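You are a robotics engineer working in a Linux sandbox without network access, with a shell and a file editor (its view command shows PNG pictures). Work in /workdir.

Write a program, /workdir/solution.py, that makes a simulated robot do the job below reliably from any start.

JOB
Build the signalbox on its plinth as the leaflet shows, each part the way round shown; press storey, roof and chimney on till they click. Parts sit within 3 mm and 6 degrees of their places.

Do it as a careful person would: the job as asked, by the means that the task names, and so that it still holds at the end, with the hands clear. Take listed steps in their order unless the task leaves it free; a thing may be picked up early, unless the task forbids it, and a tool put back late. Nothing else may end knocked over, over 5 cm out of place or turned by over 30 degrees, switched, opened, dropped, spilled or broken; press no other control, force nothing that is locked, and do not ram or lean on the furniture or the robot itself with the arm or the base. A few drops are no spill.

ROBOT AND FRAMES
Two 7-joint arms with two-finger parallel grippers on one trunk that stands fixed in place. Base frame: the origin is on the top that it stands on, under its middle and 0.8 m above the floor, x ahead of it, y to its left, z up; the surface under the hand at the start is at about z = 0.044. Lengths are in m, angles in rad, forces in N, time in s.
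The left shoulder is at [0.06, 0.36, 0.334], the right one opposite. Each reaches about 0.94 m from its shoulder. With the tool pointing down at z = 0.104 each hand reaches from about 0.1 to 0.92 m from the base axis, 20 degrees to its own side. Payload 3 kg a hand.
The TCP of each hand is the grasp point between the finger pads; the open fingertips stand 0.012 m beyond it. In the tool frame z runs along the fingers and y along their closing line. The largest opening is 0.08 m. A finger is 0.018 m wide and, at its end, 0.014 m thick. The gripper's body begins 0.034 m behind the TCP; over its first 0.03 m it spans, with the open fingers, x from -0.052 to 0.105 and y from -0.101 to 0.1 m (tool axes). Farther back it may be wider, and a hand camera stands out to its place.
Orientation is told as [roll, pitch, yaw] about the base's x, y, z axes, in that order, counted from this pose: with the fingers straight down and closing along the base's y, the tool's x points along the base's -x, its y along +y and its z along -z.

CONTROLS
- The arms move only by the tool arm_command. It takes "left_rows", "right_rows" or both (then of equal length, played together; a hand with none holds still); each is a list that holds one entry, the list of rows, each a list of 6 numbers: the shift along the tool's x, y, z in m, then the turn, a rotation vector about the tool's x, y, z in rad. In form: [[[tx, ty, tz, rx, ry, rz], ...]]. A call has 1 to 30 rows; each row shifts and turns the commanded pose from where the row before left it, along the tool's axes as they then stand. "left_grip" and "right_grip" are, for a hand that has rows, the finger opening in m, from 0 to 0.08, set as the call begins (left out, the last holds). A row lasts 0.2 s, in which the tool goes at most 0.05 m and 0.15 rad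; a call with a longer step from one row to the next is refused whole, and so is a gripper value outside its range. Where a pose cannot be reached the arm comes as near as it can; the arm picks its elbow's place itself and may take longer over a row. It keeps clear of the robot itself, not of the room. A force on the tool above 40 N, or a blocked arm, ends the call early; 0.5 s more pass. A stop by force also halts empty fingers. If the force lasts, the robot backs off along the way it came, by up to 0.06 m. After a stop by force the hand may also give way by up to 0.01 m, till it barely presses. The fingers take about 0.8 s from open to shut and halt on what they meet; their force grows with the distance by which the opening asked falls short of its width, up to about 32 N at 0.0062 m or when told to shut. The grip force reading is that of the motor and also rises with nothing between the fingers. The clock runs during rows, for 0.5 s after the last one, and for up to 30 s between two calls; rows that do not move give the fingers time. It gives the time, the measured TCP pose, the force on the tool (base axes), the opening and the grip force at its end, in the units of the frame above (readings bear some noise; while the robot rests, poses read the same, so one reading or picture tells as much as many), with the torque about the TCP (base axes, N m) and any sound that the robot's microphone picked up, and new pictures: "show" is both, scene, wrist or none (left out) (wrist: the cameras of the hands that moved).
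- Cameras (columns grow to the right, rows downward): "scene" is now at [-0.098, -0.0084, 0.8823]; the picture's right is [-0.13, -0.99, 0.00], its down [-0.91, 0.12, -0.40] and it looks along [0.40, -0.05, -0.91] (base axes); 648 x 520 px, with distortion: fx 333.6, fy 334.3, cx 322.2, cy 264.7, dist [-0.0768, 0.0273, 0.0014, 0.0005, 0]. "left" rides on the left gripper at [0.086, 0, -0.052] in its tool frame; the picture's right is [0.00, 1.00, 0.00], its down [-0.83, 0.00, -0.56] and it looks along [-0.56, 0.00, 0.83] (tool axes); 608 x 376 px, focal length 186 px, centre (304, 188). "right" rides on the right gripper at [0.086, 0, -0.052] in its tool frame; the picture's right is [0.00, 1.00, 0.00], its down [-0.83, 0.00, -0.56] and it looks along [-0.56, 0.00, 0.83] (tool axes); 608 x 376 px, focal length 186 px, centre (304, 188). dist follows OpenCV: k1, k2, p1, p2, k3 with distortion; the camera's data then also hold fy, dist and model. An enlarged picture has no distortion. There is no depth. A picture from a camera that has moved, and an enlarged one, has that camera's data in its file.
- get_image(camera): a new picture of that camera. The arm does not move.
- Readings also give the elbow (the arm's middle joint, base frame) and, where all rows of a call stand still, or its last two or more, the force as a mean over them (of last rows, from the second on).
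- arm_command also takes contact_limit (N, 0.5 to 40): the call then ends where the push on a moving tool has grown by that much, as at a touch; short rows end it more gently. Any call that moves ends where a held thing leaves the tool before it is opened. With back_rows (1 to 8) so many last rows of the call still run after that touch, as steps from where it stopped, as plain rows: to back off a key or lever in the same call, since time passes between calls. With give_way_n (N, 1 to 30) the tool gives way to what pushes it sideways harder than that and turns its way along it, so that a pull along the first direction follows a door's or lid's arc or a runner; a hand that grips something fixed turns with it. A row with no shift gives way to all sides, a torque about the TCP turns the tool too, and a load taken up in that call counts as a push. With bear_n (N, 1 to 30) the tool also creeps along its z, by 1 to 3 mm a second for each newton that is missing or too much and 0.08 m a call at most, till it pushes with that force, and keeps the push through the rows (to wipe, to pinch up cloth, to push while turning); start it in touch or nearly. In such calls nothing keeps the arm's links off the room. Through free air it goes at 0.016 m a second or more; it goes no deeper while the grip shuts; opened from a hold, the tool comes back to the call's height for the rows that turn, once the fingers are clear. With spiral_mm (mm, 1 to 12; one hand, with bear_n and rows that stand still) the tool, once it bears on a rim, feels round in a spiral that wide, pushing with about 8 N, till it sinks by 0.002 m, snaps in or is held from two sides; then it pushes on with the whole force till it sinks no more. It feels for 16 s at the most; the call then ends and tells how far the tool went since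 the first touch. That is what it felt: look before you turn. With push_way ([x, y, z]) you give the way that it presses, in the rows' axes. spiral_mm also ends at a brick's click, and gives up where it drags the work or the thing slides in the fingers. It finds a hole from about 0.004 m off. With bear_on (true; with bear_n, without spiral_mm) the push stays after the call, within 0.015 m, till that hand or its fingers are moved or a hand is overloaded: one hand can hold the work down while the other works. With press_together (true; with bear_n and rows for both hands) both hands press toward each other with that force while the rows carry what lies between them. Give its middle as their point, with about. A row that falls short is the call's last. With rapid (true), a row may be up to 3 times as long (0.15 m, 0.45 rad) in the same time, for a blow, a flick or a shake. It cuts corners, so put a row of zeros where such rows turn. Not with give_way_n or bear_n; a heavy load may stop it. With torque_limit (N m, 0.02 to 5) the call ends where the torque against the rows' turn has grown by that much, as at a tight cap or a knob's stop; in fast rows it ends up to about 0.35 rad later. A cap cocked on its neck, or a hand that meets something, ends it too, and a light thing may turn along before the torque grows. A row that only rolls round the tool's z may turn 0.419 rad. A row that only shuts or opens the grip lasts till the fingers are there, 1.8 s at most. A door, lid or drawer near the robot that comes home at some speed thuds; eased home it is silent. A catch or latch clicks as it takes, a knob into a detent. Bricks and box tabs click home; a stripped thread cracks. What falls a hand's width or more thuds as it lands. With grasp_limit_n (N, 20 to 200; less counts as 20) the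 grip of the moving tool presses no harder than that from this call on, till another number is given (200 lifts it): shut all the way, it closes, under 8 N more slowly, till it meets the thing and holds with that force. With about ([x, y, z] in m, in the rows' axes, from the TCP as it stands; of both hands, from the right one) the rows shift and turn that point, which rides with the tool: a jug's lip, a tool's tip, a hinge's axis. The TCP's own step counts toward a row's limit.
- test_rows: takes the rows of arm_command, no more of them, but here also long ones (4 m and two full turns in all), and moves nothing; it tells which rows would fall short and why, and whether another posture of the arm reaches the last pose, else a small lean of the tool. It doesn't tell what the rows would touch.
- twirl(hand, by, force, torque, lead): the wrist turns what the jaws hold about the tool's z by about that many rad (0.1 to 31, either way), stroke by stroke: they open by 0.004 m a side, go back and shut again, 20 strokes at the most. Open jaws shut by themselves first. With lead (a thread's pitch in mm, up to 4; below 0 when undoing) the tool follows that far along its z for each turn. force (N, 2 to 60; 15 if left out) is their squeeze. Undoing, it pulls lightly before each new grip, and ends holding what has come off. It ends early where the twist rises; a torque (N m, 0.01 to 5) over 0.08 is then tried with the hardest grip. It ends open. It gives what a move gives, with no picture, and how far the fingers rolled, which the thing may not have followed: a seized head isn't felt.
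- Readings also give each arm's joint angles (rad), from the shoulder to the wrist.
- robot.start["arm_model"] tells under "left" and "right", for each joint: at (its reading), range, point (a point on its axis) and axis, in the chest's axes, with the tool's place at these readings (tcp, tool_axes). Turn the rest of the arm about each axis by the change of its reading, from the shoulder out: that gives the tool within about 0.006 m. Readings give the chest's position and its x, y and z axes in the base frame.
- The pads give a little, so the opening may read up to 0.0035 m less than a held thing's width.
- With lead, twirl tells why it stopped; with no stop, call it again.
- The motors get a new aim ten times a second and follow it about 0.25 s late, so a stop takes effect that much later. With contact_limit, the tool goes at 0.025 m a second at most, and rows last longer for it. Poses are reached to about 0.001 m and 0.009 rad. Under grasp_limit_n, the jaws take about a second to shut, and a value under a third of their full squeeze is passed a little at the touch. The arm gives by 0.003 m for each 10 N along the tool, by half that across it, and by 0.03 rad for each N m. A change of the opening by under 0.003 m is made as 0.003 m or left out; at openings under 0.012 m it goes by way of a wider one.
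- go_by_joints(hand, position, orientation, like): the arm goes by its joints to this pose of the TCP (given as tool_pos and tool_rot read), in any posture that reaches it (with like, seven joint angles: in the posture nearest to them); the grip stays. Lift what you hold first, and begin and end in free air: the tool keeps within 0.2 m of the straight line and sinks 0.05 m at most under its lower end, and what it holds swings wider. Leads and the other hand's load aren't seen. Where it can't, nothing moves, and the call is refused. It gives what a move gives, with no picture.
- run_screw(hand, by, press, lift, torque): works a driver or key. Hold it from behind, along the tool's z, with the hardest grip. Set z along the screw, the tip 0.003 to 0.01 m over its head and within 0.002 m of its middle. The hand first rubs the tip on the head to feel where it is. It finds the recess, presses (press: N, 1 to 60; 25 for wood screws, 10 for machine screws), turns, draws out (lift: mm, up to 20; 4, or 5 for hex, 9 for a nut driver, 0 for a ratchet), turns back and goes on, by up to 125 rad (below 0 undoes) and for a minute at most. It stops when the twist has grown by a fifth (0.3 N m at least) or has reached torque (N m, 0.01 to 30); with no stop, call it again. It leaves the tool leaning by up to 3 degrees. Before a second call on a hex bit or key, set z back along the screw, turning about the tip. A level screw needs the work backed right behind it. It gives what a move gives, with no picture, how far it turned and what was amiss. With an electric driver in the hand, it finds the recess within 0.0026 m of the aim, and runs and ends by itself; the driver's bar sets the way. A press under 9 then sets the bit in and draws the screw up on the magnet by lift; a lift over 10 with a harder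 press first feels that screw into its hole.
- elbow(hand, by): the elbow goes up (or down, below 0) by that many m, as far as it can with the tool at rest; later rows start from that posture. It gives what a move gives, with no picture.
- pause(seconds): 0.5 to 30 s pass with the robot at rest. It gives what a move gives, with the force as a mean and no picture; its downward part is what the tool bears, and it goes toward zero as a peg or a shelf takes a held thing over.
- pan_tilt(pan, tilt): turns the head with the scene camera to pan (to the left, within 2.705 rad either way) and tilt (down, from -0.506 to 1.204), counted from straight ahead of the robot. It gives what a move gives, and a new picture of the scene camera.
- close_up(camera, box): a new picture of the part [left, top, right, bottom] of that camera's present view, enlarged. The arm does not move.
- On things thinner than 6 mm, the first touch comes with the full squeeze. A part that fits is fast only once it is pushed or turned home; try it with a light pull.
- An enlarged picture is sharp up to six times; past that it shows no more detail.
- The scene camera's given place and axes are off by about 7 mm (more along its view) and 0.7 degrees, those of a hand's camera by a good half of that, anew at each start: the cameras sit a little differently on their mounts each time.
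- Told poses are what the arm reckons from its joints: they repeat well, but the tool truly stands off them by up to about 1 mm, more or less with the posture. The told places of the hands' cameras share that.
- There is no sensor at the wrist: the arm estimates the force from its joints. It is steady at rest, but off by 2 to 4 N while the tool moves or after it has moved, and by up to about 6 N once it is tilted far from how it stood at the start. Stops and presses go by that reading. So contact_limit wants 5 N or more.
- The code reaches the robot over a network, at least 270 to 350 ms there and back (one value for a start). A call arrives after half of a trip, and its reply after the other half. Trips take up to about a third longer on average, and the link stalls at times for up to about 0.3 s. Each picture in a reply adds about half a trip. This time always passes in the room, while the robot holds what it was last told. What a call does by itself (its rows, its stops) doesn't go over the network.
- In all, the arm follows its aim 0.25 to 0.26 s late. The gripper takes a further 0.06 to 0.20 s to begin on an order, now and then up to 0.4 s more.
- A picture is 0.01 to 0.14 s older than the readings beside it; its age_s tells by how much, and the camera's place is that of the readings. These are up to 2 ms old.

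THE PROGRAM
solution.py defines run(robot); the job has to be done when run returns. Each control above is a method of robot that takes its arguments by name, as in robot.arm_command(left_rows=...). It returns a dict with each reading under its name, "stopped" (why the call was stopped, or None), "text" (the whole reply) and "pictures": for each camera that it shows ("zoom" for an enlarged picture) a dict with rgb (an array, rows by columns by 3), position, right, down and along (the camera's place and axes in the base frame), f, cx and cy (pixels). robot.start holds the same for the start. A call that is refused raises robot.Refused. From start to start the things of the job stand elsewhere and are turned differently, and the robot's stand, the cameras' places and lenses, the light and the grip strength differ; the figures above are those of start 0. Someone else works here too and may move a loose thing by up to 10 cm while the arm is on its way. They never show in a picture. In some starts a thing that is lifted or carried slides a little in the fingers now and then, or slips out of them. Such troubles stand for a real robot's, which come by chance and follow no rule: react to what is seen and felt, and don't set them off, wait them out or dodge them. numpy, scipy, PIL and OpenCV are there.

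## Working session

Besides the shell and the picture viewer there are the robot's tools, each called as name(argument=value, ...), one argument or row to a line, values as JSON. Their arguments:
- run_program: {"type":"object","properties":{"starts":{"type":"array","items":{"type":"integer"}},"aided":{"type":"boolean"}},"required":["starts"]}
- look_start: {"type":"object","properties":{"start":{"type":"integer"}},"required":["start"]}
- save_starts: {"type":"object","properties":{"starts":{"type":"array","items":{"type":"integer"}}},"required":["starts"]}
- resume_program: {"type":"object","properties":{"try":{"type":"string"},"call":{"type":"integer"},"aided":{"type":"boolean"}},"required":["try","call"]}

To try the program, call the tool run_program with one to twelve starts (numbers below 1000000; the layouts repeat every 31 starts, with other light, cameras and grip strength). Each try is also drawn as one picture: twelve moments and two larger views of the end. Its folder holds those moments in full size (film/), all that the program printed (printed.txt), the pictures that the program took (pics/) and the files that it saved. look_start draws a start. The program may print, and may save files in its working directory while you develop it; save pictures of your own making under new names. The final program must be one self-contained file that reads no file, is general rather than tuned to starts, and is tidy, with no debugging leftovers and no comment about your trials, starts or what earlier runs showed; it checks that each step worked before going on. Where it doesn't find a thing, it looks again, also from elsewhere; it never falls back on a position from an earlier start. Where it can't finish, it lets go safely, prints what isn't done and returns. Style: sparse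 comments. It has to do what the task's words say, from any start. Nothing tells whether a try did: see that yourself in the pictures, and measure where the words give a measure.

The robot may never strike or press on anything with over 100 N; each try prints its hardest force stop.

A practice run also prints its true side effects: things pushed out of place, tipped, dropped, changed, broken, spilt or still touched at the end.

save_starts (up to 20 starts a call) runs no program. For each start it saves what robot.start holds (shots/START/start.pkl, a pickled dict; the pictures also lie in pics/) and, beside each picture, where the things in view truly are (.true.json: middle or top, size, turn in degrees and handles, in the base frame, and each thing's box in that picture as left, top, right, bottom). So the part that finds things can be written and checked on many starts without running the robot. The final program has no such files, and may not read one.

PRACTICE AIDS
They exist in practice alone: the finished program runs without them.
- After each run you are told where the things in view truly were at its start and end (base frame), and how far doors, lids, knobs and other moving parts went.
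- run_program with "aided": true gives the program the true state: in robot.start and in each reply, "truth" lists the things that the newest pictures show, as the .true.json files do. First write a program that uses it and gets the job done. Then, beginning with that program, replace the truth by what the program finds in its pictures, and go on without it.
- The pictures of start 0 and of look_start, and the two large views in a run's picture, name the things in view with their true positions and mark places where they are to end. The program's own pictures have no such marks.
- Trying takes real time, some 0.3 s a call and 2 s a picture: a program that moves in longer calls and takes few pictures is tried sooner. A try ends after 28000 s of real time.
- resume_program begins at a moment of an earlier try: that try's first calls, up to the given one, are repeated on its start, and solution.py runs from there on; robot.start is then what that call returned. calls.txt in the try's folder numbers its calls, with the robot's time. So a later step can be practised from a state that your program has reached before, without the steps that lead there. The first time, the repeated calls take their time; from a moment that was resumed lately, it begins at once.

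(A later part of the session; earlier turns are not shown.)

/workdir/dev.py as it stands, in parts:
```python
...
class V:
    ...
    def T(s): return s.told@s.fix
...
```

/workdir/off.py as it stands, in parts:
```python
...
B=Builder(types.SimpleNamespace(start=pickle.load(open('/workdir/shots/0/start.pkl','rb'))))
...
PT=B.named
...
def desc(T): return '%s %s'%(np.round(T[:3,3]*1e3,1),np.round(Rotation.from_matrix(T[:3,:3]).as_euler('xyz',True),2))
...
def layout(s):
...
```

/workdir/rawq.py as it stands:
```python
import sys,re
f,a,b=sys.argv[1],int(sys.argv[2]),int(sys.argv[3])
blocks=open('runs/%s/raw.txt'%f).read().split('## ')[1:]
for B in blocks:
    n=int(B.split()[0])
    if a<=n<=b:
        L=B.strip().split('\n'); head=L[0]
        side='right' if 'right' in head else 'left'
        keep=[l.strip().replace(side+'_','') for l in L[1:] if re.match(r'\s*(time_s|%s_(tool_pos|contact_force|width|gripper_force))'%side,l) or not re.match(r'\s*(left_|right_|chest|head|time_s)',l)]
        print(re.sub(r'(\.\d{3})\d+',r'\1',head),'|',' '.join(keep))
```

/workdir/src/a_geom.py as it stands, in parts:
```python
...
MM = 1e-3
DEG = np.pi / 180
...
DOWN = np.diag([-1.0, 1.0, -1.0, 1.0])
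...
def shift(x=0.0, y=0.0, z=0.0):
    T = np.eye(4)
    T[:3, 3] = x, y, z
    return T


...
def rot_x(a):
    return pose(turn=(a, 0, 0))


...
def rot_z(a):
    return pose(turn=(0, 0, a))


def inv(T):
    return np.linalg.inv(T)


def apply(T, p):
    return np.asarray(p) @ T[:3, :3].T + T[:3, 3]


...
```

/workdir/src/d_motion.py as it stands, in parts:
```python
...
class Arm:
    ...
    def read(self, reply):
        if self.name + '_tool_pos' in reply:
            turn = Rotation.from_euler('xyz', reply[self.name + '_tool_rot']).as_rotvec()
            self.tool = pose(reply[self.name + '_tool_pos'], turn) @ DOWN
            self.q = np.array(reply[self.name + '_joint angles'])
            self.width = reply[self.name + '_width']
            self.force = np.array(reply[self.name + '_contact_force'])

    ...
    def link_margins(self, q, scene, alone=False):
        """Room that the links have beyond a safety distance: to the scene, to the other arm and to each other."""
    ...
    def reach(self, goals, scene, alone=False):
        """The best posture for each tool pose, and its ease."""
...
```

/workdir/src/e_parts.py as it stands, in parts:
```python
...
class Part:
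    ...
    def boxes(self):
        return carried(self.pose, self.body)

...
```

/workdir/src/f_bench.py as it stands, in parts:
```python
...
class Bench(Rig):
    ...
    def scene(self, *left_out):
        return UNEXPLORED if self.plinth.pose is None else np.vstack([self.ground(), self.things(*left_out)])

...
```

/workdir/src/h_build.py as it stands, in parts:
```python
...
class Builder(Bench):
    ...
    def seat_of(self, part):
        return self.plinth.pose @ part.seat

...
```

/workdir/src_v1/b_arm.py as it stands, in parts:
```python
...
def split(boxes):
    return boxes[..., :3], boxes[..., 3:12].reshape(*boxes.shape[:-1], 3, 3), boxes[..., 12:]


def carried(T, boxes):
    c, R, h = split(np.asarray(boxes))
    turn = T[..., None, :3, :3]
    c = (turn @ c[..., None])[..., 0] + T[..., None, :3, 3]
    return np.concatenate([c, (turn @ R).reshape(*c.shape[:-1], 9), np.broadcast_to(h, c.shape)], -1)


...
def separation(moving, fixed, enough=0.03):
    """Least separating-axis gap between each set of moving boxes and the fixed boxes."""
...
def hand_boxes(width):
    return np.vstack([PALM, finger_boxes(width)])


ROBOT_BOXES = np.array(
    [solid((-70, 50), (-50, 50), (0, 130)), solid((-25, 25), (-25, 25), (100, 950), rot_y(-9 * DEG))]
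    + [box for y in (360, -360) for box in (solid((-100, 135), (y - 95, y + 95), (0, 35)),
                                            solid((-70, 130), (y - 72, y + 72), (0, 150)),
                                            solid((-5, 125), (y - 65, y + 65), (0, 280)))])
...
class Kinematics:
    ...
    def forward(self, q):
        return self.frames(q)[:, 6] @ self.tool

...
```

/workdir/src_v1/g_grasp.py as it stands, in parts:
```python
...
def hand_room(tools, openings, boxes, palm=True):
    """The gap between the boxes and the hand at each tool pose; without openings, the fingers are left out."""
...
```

```bash
cd /workdir; awk '/===== floor/,0' runs/017_start40/notes.txt | grep -v "steady\|REFUSED\|lower None" | sed 's/np.float64//g' | head -112 | cut -c1-170
```

```text
[187 410s p57] ===== floor
[196 442s p59] examine floor 0.74 [0.83 0.86] [0.32 0.32]
[196 442s p59] found floor [230.8 314.3  14. ] [  -0.    -0.1 -140.5] off truth [-0.2 -0.7 -0. ] [0.98 0.96]
[196 442s p59] grasp right 0.67 way 0 merit 0.75 onward 0.95 [ 3.1 -9.  24.4] [  0. -15.   0.]
[203 458s p60] before grasp 0.88 614 [-0.56  0.54  0.15  0.05 -0.01 -0.08]
[205 462s p60] gripped 17.3 18.0 [ 0.6 -2.2  0.6]
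[207 465s p60] deliver True [ 0. -0. 55.] [0. 0. 0.]
[213 478s p62] gauge 0.8 866 [ 0.44  0.01  0.28  0.32 -0.37  0.02] [(0.74), (0.72), (0.72), (0.72)]
[216 481s p64] gauge 0.81 827 [-0.33  0.04 -0.65 -0.09  0.39  0.06] [(0.74), (0.72), (0.72), (0.72)]
[217 484s p64]   at [ 0.57 -0.31  7.47  0.02 -0.05  0.06] [-1.5  1.4 -1.6]
[218 486s p64] stop arm_command stopped in row 6 (right hand): the force on the tool changed by as much as was asked; the commanded pose now lies on the row's lin 
[218 486s p64]   at [ 0.47  0.59  2.97  0.02 -0.05  0.06] [-0.7 -0.8  0.8]
[218 486s p64]   at [ 0.47  0.59  2.97  0.02 -0.05  0.06] [-0.7 -0.8  0.8]
[219 488s p64]   at [ 0.47  0.69  0.17 -0.1   0.06  0.03] [-1.2 -2.2  5.7]
[223 492s p66] misfit 0.82 1094 [ 0.65  0.3   0.38 -0.1   0.12 -0.01] [0.72 0.72 0.7  0.72]
[223 492s p66] ===== heater
[232 515s p68] examine heater 0.85 [0.87 0.9 ] [0.41 0.41]
[232 515s p68] found heater [ 256.5 -309.7   14.8] [  -0.     0.  -133.7] off truth [-0.5  0.3  0.5] [0.93 0.95]
[232 515s p68] grasp left 0.56 way 0 merit 0.57 onward 0.99 [-1.1  0.  21.9] [ 0. -6.  0.]
[241 538s p69] before grasp 0.89 233 [ 0.44 -1.33 -0.15 -0.07  0.03 -0.  ]
[243 543s p69] gripped 12.2 12.8 [-0.2  0.9  1.2]
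[245 546s p69] deliver True [-36.  11.  64.] [  0.    0.  -22.5]
[256 569s p71] gauge 0.88 299 [-0.34 -0.29 -0.51  0.14 -0.24 -0.02] [(0.84), (0.82), (0.81), (0.82)]
[259 572s p73] gauge 0.86 293 [ 0.15 -0.09  0.22  0.12  0.   -0.02] [(0.84), (0.81), (0.82), (0.59)]
[260 575s p73]   at [ 0.64 -0.17  7.41  0.08  0.19 -0.31] [-0.5 -0.6  0.2]
[261 577s p73]   at [ 0.64  0.03  0.81  0.08  0.19 -0.2 ] [-1.   0.3  3.9]
[261 577s p73]   at [ 0.64  0.03  0.81  0.08  0.19 -0.2 ] [-1.   0.3  3.9]
[262 579s p73]   at [ 0.64 -0.07  0.71  0.1   0.25 -0.2 ] [-2.3  0.7  6.7]
[266 583s p75] misfit 0.86 420 [ 0.37 -0.08  0.95 -0.05  0.29 -0.01] [0.88 0.87 0.86 0.88]
[266 583s p75] ===== lever frame
[275 612s p77] examine lever frame 0.81 [0.94 0.86] [0.3  0.42]
[275 612s p77] found lever frame [262.  -50.4  14.4] [  -0.    -0.1 -154. ] off truth [-1.  -0.3 -0.4] [0.99 0.97]
[275 612s p77] grasp left 0.71 way 0 merit 0.71 onward 1.0 [ 0.  0. 24.] [0. 0. 0.]
[284 633s p78] before grasp 0.9 464 [ 0.09 -0.54  0.4  -0.02  0.27  0.11]
[286 638s p78] gripped 11.2 12.0 [-0.4 -0.2  0.6]
[288 641s p78] deliver True [ 6. -9. 64.] [0. 0. 0.]
[293 649s p80] gauge 0.87 725 [ 0.28 -0.25 -0.23 -0.23  0.33  0.22] [(0.77), (0.64), (0.64), (0.67)]
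[296 653s p82] gauge 0.86 621 [-0.33  0.03 -0.08 -0.01 -0.28  0.11] [(0.78), (0.61), (0.65), (0.63)]
[297 656s p82]   at [-0.34 -0.11 10.74 -0.19  0.09  0.19] [1.1 0.5 0.1]
[298 659s p82]   at [-0.24  0.39  4.04 -0.19  0.2   0.19] [-1.2  1.   1.2]
[298 659s p82]   at [-0.24  0.39  4.04 -0.19  0.2   0.19] [-1.2  1.   1.2]
[299 661s p82]   at [ 0.26 -0.81  1.14 -0.25 -0.08  0.19] [-0.5  1.7  6.7]
[303 664s p84] misfit 0.87 787 [ 0.28 -0.41  0.96  0.07 -0.    0.08] [0.73 0.74 0.64 0.55 0.55 0.49 0.73]
[303 664s p84] ===== storey
[311 683s p86] examine storey 0.71 [0.86 0.88] [0.28 0.26]
[311 683s p86] found storey [ 173.5 -110.3    0. ] [  0.1  -0.  -89.3] off truth [-0.5 -0.4  0. ] [0.98 0.98]
[319 696s p90] grasp left 0.99 way 0 merit 0.99 onward 1.0 [ 0.   0.  35.5] [0. 0. 0.]
[328 714s p91] before grasp 0.72 1553 [ 0.26 -0.62  0.23  0.11  0.09 -0.05]
[330 720s p91] gripped 57.6 58.0 [-0.1 -0.1  1.5]
[332 722s p91] deliver True [ 0. -0. 64.] [0. 0. 0.]
[341 738s p93] gauge 0.82 2255 [-0.07 -0.13 -0.18 -0.01 -0.04  0.24] [(0.74), (0.72), (0.72), (0.72)]
[344 743s p95] gauge 0.81 2157 [-0.33 -0.28  0.22  0.05  0.12 -0.08] [(0.74), (0.72), (0.72), (0.72)]
[345 747s p95]   at [-0.11  0.48  5.88  0.15 -0.07  0.08] [-0.4  0.5  1.3]
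[346 749s p95] stop arm_command stopped in row 7 (left hand): the force on the tool changed by as much as was asked; the commanded pose now lies on the row's line 
[346 749s p95]   at [ 0.39  0.18  2.08  0.15 -0.07  0.08] [-0.9  0.8  2.3]
[347 767s p95] stop arm_command None ['the left tool went since the first touch: [-0.002, 0.0008, 0.0]']
[347 767s p95]   at [-1.61  0.58  1.78 -0.14 -0.18  0.31] [ 1.1 -4.7  8.5]
[347 767s p95]   at [ 0.    0.    1.78 -0.14 -0.18  0.31] [ 1.1 -4.7  8.5]
[348 769s p95] stop arm_command None ['heard: snap']
[348 769s p95]   at [ 0.3  -0.4   0.38 -0.14 -0.07  0.31] [-4.9 -0.2 23.9]
[352 773s p97] misfit 0.78 2690 [ 0.3   1.37 -0.4   0.17 -0.02  0.47] [0.72 0.6  0.36 0.72]
[352 773s p97] ===== roof
[361 793s p99] examine roof 0.91 [0.89 0.85] [0.46 0.49]
[361 793s p99] found roof [165.3 123.7   7.9] [  -0.2    8.5 -179.2] off truth [-1.2 -1.4 -0.3] [0.83 0.6 ]
[361 793s p99] grasp left 0.7 way 0 merit 0.71 onward 0.99 [-30.6   0.   32.3] [ 0. -6.  0.]
[366 806s p100] before grasp 0.71 245 [-0.26  0.43  0.76 -0.23 -0.04 -0.1 ]
[368 811s p100] gripped 17.9 18.0 [-0.1  0.3  1.9]
[370 813s p100] deliver True [  0.  -0. 115.] [0. 0. 0.]
[377 827s p102] gauge 0.81 639 [ 0.   -0.33  0.17 -0.06  0.01  0.16] [(0.85), (0.83), (0.83), (0.83)]
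[380 830s p104] gauge 0.8 645 [-0.02  0.53  0.07 -0.06 -0.09 -0.08] [(0.87), (0.85), (0.85), (0.85)]
[381 833s p104]   at [ 0.12  0.11  7.12 -0.11 -0.28  0.1 ] [-1.1  1.2  1. ]
[382 836s p104]   at [ 0.02  0.11  2.02 -0.34 -0.06  0.08] [-0.8  1.7  4.8]
[382 836s p104]   at [ 0.02  0.11  2.02 -0.34 -0.06  0.08] [-0.8  1.7  4.8]
[383 838s p104] stop arm_command None ['heard: snap']
[383 838s p104]   at [ 1.02 -0.29  0.52 -0.39 -0.17 -0.02] [-3.9  4.3 23.8]
[387 842s p106] misfit 0.75 687 [ 0.16  0.02  0.92 -0.3   0.16  0.03] [0.84 0.83 0.77 0.84]
[387 842s p106] ===== chimney
[397 863s p108] examine chimney 0.8 [0.82 0.92] [0.37 0.36]
[397 863s p108] found chimney [ 295.2 -436.2   21.6] [ 5.4 86.7 16.6] off truth [-0.4 -0.3  0.8] [0.96 0.95]
[397 863s p108] grasp right 0.2 way 0 merit 1.0 onward 0.2 [-8.4  0.  18.1] [180. -84. 180.]
[403 883s p109] before grasp 0.91 173 [-0.6   0.41 -0.72 -0.05 -0.08  0.05]
[405 888s p109] gripped 13.1 15.0 [ 0.  -1.7  0.6]
[407 891s p109] deliver False [  74.  -145.9   -2. ] [134.9  90.    0. ]
[414 906s p110] gauge 0.93 114 [-1.17  0.42 -0.82 -0.    1.24 -0.  ] [(0.75), (0.73), (0.72), (0.67)]
[416 911s p110] stop arm_command stopped in row 5 (right hand): the force on the tool changed by as much as was asked; the commanded pose now lies on the row's lin 
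[431 941s p112] examine chimney 0.82 [0.84 0.91] [0.4  0.36]
[431 941s p112] found chimney [282.3   5.2  20.7] [ -8.2  86.7 126.6] off truth [-0.7 -0.8 -0.2] [0.92 0.91]
[431 941s p112] grasp left 0.35 way 0 merit 0.79 onward 0.52 [-12.    0.   25.9] [  0. -60.   0.]
[434 950s p113] before grasp 0.89 195 [-0.02  0.72  0.2  -0.05 -0.02  0.13]
[436 954s p113] gripped 15.4 15.0 [1.6 0.4 1.1]
[438 956s p113] deliver True [-30.  -0. 140.] [  0.   0. -90.]
[448 977s p115] gauge 0.83 285 [-2.01  0.5   1.61  0.09 -1.1  -0.03] [(0.84), (0.82), (0.82), (0.82)]
[451 980s p117] gauge 0.83 284 [-1.8   0.02  1.57  0.08 -0.08 -0.08] [(0.85), (0.83), (0.83), (0.83)]
[452 983s p117]   at [-0.22  0.18 10.73  0.09  0.14  0.04] [-2.1  1.5  1.6]
[453 985s p117] stop arm_command stopped in row 6 (left hand): the force on the tool changed by as much as was asked; the commanded pose now lies on the row's line 
[453 985s p117]   at [-0.42  0.38  8.13  0.09  0.14  0.04] [-2.   0.5  2. ]
[454 989s p117] stop arm_command stopped in row 6 (left hand): it sank and bears again, or is held from two sides; the commanded pose is now the measured one ['the left t
[454 989s p117]   at [-0.32 -0.02  0.53 -0.11  0.25 -0.19] [-0.5  1.6  3. ]
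[454 989s p117]   at [ 0.    0.    0.53 -0.11  0.25 -0.19] [-0.5  1.6  3. ]
[455 991s p117]   at [ 0.5   0.   -0.57 -0.17  0.65 -0.32] [-5.6  4.2 22.5]
[459 994s p119] misfit 0.93 230 [-0.56  0.02 -0.2   0.18 -0.49 -0.26] [0.87 0.81 0.57 0.36 0.36 0.35 0.87]
[459 994s p119] ===== stairs
[466 1010s p121] examine stairs 0.59 [0.54 0.87] [0.13 0.34]
[469 1016s p122] examine stairs 0.68 [0.9  0.87 0.84] [0.21 0.34 0.18]
[469 1016s p122] found stairs [276.9 142.5  13.4] [ -0.2  -0.1 122.5] off truth [-0.1 -0.6 -0.6] [0.97 0.74 0.95]
[469 1016s p122] grasp right 0.16 way 0 merit 0.96 onward 0.16 [ 0.   0.  43.5] [  0.  -0. -90.]
[476 1035s p123] before grasp 0.95 193 [-0.24  0.98  0.58  0.04 -0.26 -0.03]
[478 1040s p123] gripped 21.8 22.0 [-0.3  1.6  1.1]
[480 1043s p123] deliver False [  40. -160.  -10.] [  0.    0.  -89.9]
[482 1046s p124] gauge 1.0 193 [-0.14  0.58 -0.15  0.01  0.1   0.04] [(0.77), (0.57), (0.75), (0.41)]
[494 1068s p126] examine stairs 0.79 [0.91 0.91] [0.27 0.41]
[494 1068s p126] found stairs [269.1  39.6  13.9] [  0.   -0.  179.9] off truth [ 0.1 -0.4 -0.1] [0.72 0.71]
```

View /workdir/runs/017_start40/film.png

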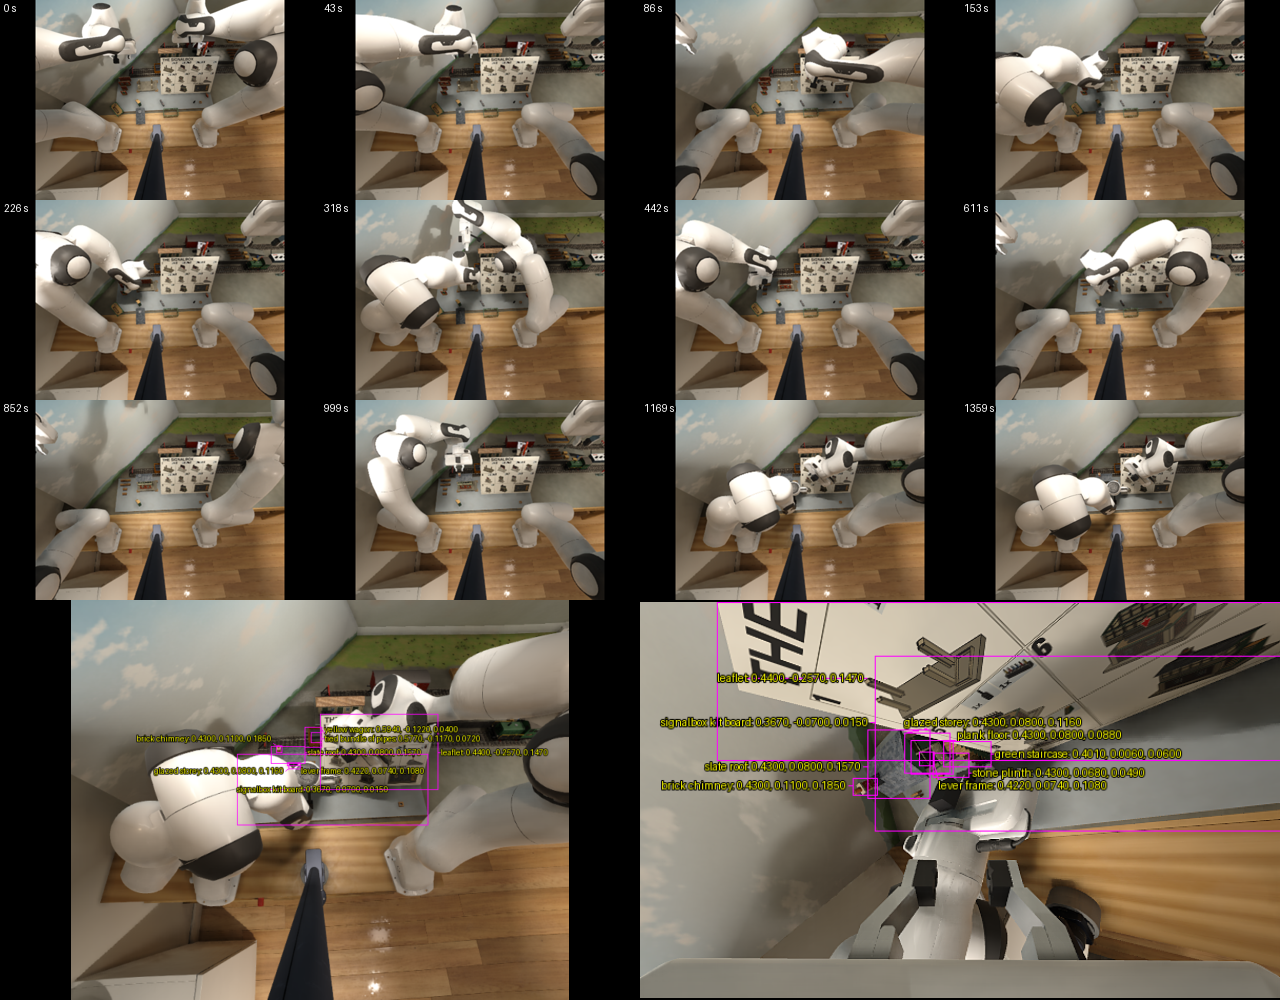

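```bash
cd /workdir && python3 rawq.py 017_start40 453 455 | cut -c1-520; awk '/===== stairs/,0' runs/017_start40/notes.txt | grep -v "steady\|REFUSED\|lower None" | sed 's/np.float64//g' | sed -n 12,28p | cut -c1-170; grep -c REFUSED runs/017*/notes.txt; grep -h REFUSED runs/017*/notes.txt | cut -d']' -f2 | sort | uniq -c;  awk '/===== floor/,0' runs/017_start38/notes.txt | head -14; awk '/===== lever/,0' runs/017_start36/notes.txt | head -14
```

```text
453 arm_command {'left_rows': 7, 'contact_limit': 7}  | time_s: 985.1 tool_pos: [0.4422, 0.1107, 0.1997] contact_force: [-2.0, 0.5, 2.0] width: 0.0154 gripper_force: 27.2 left joints allow a turn about the tool's z of: [0.873, -5.061] stopped in row 6 (left hand): the force on the tool changed by as much as was asked; the commanded pose now lies on the row's line, as far along as the tool got
454 arm_command {'left_rows': 6, 'bear_n': 10, 'push_way': [0.854, -0.001, 0.519], 'spiral_mm': 3}  | time_s: 988.7 tool_pos: [0.4423, 0.1103, 0.1921] contact_force: [-0.5, 1.6, 3.0] width: 0.0154 gripper_force: 26.6 left joints allow a turn about the tool's z of: [0.873, -5.061] the left tool went since the first touch: [-0.0001, -0.0003, -0.0072] heard: snap stopped in row 6 (left hand): it sank and bears again, or is held from two sides; the commanded pose is now the measured one
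455 arm_command {'left_rows': 6, 'bear_n': 25, 'push_way': [0.855, -0.004, 0.518]}  | time_s: 990.9 tool_pos: [0.4428, 0.1103, 0.191] contact_force: [-5.6, 4.2, 22.5] width: 0.0154 gripper_force: 27.1 left joints allow a turn about the tool's z of: [0.873, -4.887]
[494 1068s p126] grasp left 0.27 way 0 merit 0.9 onward 0.58 [  0.  -21.1  29.3] [  0.  60. -90.]
[498 1079s p127] before grasp 0.97 558 [ 0.25  0.39 -0.63  0.04 -0.08  0.03]
[500 1084s p127] gripped 21.8 22.0 [0.3 0.3 0.8]
[502 1086s p127] deliver True [ 73.7 -32.7   3.8] [-6.7  0.   0. ]
[509 1102s p129] gauge 0.84 844 [ 1.22  0.35 -1.67  0.19  0.8   0.32] [(0.8), (0.78), (0.78), (0.78)]
[512 1104s p131] gauge 0.77 835 [ 0.44 -0.05 -0.39  0.08 -0.22 -0.1 ] [(0.73), (0.71), (0.71), (0.71)]
[513 1108s p131]   at [-0.24  0.2   6.56 -0.21  0.06 -0.11] [1.2 0.2 0.1]
[514 1110s p131]   at [ 0.26 -0.    0.96 -0.21 -0.05 -0.11] [ 0.3 -0.3  3.9]
[514 1110s p131]   at [ 0.26 -0.    0.96 -0.21 -0.05 -0.11] [ 0.3 -0.3  3.9]
[515 1112s p131]   at [ 0.46 -0.1   0.86 -0.14 -0.17 -0.02] [0.3 0.4 6.5]
[517 1116s p131] TROUBLE no hand can push on the stairs
[522 1126s p133] examine stairs 0.64 [0.74 0.89] [0.17 0.29]
[522 1126s p133] found stairs [400.5   5.7  27.7] [ -1.8  -0.2 -89.9] off truth [ 0.4 -0.1 -0.3] [0.24 0.22]
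[522 1126s p133] grasp left 0.27 way 0 merit 0.46 onward 0.88 [  0.  -34.1  13.4] [  0. -30.  90.]
[526 1137s p134] before grasp 0.66 525 [ 1.76 -0.12  0.7   0.1   3.55  0.01]
[528 1142s p134] gripped 21.8 22.0 [ 0.3 -1.   1.7]
[530 1144s p134] deliver True [ 73.7 -32.7   3.8] [-6.7  0.   0. ]
runs/017_start36/notes.txt:32
runs/017_start38/notes.txt:46
runs/017_start40/notes.txt:38
    116  REFUSED go_by_joints it found no way there; nothing moved
[189 401s p57] ===== floor
[191 407s p57] REFUSED go_by_joints it found no way there; nothing moved
[192 409s p57] REFUSED go_by_joints it found no way there; nothing moved
[198 424s p59] examine floor 0.7 [0.83 0.81] [0.29 0.28]
[198 424s p59] found floor [234.3 327.3  13.9] [  -0.2    0.1 -116.5] off truth [ 0.3 -0.8 -0.1] [0.99 0.99]
[198 424s p59] grasp right 0.67 way 0 merit 0.75 onward 0.95 [ 3.1 -9.  24.4] [  0. -15.   0.]
[199 428s p59] REFUSED go_by_joints it found no way there; nothing moved
[203 438s p59] REFUSED go_by_joints it found no way there; nothing moved
[204 440s p59] REFUSED go_by_joints it found no way there; nothing moved
[205 442s p59] REFUSED go_by_joints it found no way there; nothing moved
[205 442s p59] TROUBLE the right arm refused its way
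[206 445s p59] REFUSED go_by_joints it found no way there; nothing moved
[207 448s p59] REFUSED go_by_joints it found no way there; nothing moved
[213 461s p61] examine floor 0.7 [0.84 0.82] [0.29 0.28]
[257 546s p75] ===== lever frame
[268 572s p77] examine lever frame 0.88 [0.89 0.94] [0.41 0.43]
[268 572s p77] found lever frame [ 210.9 -278.1   14.9] [  0.   -0.  -44.4] off truth [-0.1 -0.1  0.1] [0.86 0.87]
[268 572s p77] grasp right 0.44 way 0 merit 0.58 onward 0.95 [-12.8   0.   26. ] [  0.  15. 180.]
[269 577s p77] TROUBLE no free way for the right arm
[279 604s p79] examine lever frame 0.88 [0.89 0.94] [0.39 0.45]
[279 604s p79] found lever frame [ 210.9 -278.2   14.8] [ -0.    0.  135.6] off truth [-0.1 -0.2 -0. ] [0.88 0.9 ]
[279 604s p79] grasp right 0.44 way 0 merit 0.58 onward 0.95 [-12.8   0.   26. ] [  0.  15. 180.]
[283 617s p79] REFUSED go_by_joints it found no way there; nothing moved
[284 619s p79] REFUSED go_by_joints it found no way there; nothing moved
[285 621s p79] REFUSED go_by_joints it found no way there; nothing moved
[286 622s p79] REFUSED go_by_joints it found no way there; nothing moved
[286 622s p79] TROUBLE the right arm refused its way
[301 661s p81] examine lever frame 0.89 [0.91 0.95] [0.4  0.45]
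```

```bash
cd /workdir && cat > t5.py <<'EOF'
from off import *
import re,sys
def states(f):
    for Bk in open('runs/%s/raw.txt'%f).read().split('## ')[1:]:
        yield int(Bk.split()[0]),Bk.split('\n')[0],{s:np.array(eval(re.search(s+r'_joint angles: (.*)',Bk)[1])) for s in('left','right')}
for f,ns in (('017_start38',range(198,208)),('017_start36',range(279,288))):
    for n,h,q in states(f):
        if n in ns and 'go_by' in h:
            s='left' if "'left'" in h else 'right';a=getattr(B,s);a.other.q=q[a.other.name]
            print(n,s,q[s],desc(a.kin.forward(q[s])[0]@DOWN),a.link_margins(q[s][None],ROBOT_BOXES)[0])
print(B.left.kin.low,B.left.kin.high)
EOF
python3 t5.py
```

```text
199 left [ 0.515 -0.452 -0.103  2.503 -0.056  1.829 -1.784] [284.8 272.6 337.2] [ -41.79   -7.94 -124.77] [0.228 0.361 0.098]
200 left [ 0.267 -0.749 -0.059  2.274 -0.026  1.967 -0.887] [293.7 319.3 496.7] [-16.37  11.91 -65.45] [0.205 0.403 0.164]
201 left [ 0.    -1.052  0.     2.051  0.     2.1   -0.003] [201.6 359.8 636.7] [ 0.   -2.44 -0.18] [0.182 0.414 0.222]
203 right [ 0.428  0.103  0.433  1.56  -0.387  1.751 -1.319] [476.2 -14.3 481.3] [  9.86  22.79 126.  ] [0.208 0.187 0.341]
204 right [ 0.635  0.677  0.653  1.314 -0.578  1.576 -1.977] [409.3 208.9 282.6] [  19.21    2.01 -170.83] [0.199 0.106 0.359]
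205 right [ 0.744  0.962  0.752  1.19  -0.667  1.487 -2.306] [327.8 287.7 172.9] [  12.46   -9.07 -143.43] [0.158 0.081 0.364]
206 right [ 0.349 -0.047  0.398  1.623 -0.332  1.792 -1.152] [467.8 -76.3 524.4] [  3.54  23.63 107.34] [0.208 0.23  0.333]
207 right [ 0.188 -0.55   0.185  1.838 -0.168  1.946 -0.579] [ 365.1 -260.7  621.8] [-9.72 12.33 48.58] [0.211 0.376 0.292]
281 right [ 0.126  0.394  0.897  2.251  1.065  1.37  -0.778] [152.1 128.2 258.4] [80.46  4.78 71.04] [0.235 0.053 0.196]
282 right [-0.127  0.335  1.271  2.3    1.785  0.726 -1.175] [232.9 209.8 290.1] [ 76.36 -11.99  28.81] [0.185 0.045 0.158]
283 right [-1.258  0.476  1.962  2.663  2.768 -0.539 -1.388] [ 263.8 -177.   186.6] [ 10.77  13.01 -40.77] [0.125 0.291 0.027]
284 right [-1.124  0.487  1.625  2.738  2.635 -0.473 -1.424] [ 256.  -234.1  127.1] [  5.3   14.16 -42.58] [0.099 0.33  0.035]
285 right [-1.073  0.466  1.456  2.775  2.613 -0.426 -1.494] [ 243.8 -264.6  101.5] [  2.81  14.63 -43.64] [0.089 0.354 0.029]
286 right [-1.051  0.471  1.388  2.798  2.566 -0.41  -1.487] [ 236.1 -279.2   90.3] [  1.6   14.85 -43.88] [0.084 0.363 0.025]
287 right [-0.834  0.499  1.454  2.616  2.662 -0.541 -1.339] [ 267.  -199.1  129.8] [  1.38  14.64 -43.9 ] [0.128 0.297 0.054]
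[-2.862 -1.728 -2.862  0.105 -2.862 -0.576 -3.648] [2.862 1.728 2.862 3.037 2.862 3.124 2.077]
```

```bash
cd /workdir
cat > t5.py <<'EOF'
from off import *
layout(9)
for p in B.parts: p.pose=B.seat_of(p)
st=PT['stairs'];T=st.pose;n=np.array([0,-np.sin(54.2*DEG),np.cos(54.2*DEG)])
tips=np.array([(x,y,12) for x in(-9,9) for y in(-14.5,14.5)])*MM
P=[];tools=[]
for k in range(5):
  nose=np.array([0,-28.3+5.19*k,13.6+7.2*k])*MM
  for tilt in(25,35,45,54,65,75):
    for yaw in(-20,-10,0,10,20):
      for roll in(0,30,60,90,120,150):
        for x in(0,4,8):
          G=shift(*nose+(x*MM,0,0))@rot_z(yaw*DEG)@rot_x(tilt*DEG)@DOWN@rot_z(roll*DEG)@shift(z=-.012)
          d=((apply(G,tips)-nose)@n).min();G=shift(y=d/-n[1])@G
          P.append((k,tilt,yaw,roll,x));tools.append(G)
tools=np.array(tools);P=np.array(P)
for flip in(0,1):
  W=T@tools@rot_z(flip*np.pi)
  r=hand_room(W,np.zeros(len(W)),B.scene(st))
  own=hand_room(W,None,st.boxes())
  ok=np.argsort(-r*(own>0.002))[:60]
  e=[a.reach(W[ok],B.scene(st),True)[1] for a in B.arms]
  for j,i in enumerate(ok):
    if max(e[0][j],e[1][j])>0.1 and r[i]>.004: print(flip,P[i],'%.1f'%(r[i]*1e3),'%.2f %.2f'%(e[0][j],e[1][j]),end=' ; ')
  print()
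EOF
python3 t5.py
```

```text
0 [  2  65 -10  90   8] 5.5 0.83 0.87 ; 0 [ 1 65  0 90  8] 4.7 0.83 0.84 ; 0 [ 1 65  0 90  4] 4.7 0.84 0.83 ; 0 [  1  65 -10  90   4] 4.7 0.83 0.86 ; 0 [  1  65 -10  90   8] 4.7 0.83 0.86 ; 0 [ 2 65  0 90  4] 4.2 0.83 0.84 ; 0 [ 2 65  0 90  8] 4.2 0.84 0.84 ; 0 [  2  65 -10  90   4] 4.1 0.83 0.87 ; 
```

```bash
cd /workdir && sed -i 's/for tilt in(25,35,45,54,65,75)/for tilt in(45,54,60,66,72,80)/; s/for yaw in(-20,-10,0,10,20)/for yaw in(-24,-16,-8,0,8)/; s/for roll in(0,30,60,90,120,150)/for roll in(0,15,165,45,60,75,90,105,120)/; s/\[:60\]/[:200]/; s/r\[i\]>.004:/r[i]>.0055:/; s/for x in(0,4,8)/for x in(0,5)/' t5.py && python3 t5.py
```

```text
(no output)
```

```bash
cd /workdir && cat >> t5.py <<'EOF'
r=hand_room(T@tools,np.zeros(len(W)),B.scene(st));own=hand_room(T@tools,None,st.boxes());S=B.scene(st)
for i in np.argsort(-r)[:22]:
    H=carried(T@tools[i],hand_boxes(0));D=np.array([[separation(h[None,None],b[None])[0] for b in S] for h in H]);a,b=np.unravel_index(D.argmin(),D.shape)
    print(P[i],'%.1f %.1f'%(r[i]*1e3,own[i]*1e3),a,b,np.round(apply(inv(B.plinth.pose),S[b,:3])*1e3))
EOF
python3 t5.py
```

```text
[ 2 66 -8 90  5] 5.3 12.0 10 43 [ 52. -26.  30.]
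[ 3 66  0 75  5] 4.3 12.0 10 43 [ 52. -26.  30.]
[  1  60   0 105   5] 4.3 12.0 10 43 [ 52. -26.  30.]
[ 2 60  0 90  5] 4.3 12.0 11 43 [ 52. -26.  30.]
[  1  54   0 105   5] 4.1 12.0 0 2 [336.  -1. 120.]
[  1  60  -8 105   5] 4.0 12.0 10 43 [ 52. -26.  30.]
[ 2 66  0 90  5] 3.9 12.0 0 2 [336.  -1. 120.]
[ 3 72 -8 90  5] 3.9 12.0 11 43 [ 52. -26.  30.]
[ 2 60  0 75  5] 3.9 12.0 2 37 [  0.   0. 125.]
[  2  72 -16  90   5] 3.7 12.0 1 1 [149. -62. -55.]
[ 2 72 -8 90  5] 3.7 12.0 1 1 [149. -62. -55.]
[  2  60   0 105   5] 3.6 12.0 11 43 [ 52. -26.  30.]
[  1  66 -16  90   5] 3.5 12.0 1 1 [149. -62. -55.]
[ 1 66  0 90  5] 3.5 12.0 1 1 [149. -62. -55.]
[ 1 66 -8 90  5] 3.5 12.0 1 1 [149. -62. -55.]
[ 1 60  0 90  5] 3.5 12.0 2 37 [  0.   0. 125.]
[ 1 60 -8 90  5] 3.5 12.0 2 37 [  0.   0. 125.]
[ 2 60 -8 90  5] 3.3 12.0 11 43 [ 52. -26.  30.]
[ 3 45  8 15  0] 3.1 12.0 1 2 [336.  -1. 120.]
[ 2 66  0 75  5] 2.9 12.0 6 1 [149. -62. -55.]
[  2  66  -8 105   5] 2.9 12.0 6 1 [149. -62. -55.]
[ 2 66 -8 75  5] 2.9 12.0 6 1 [149. -62. -55.]
```

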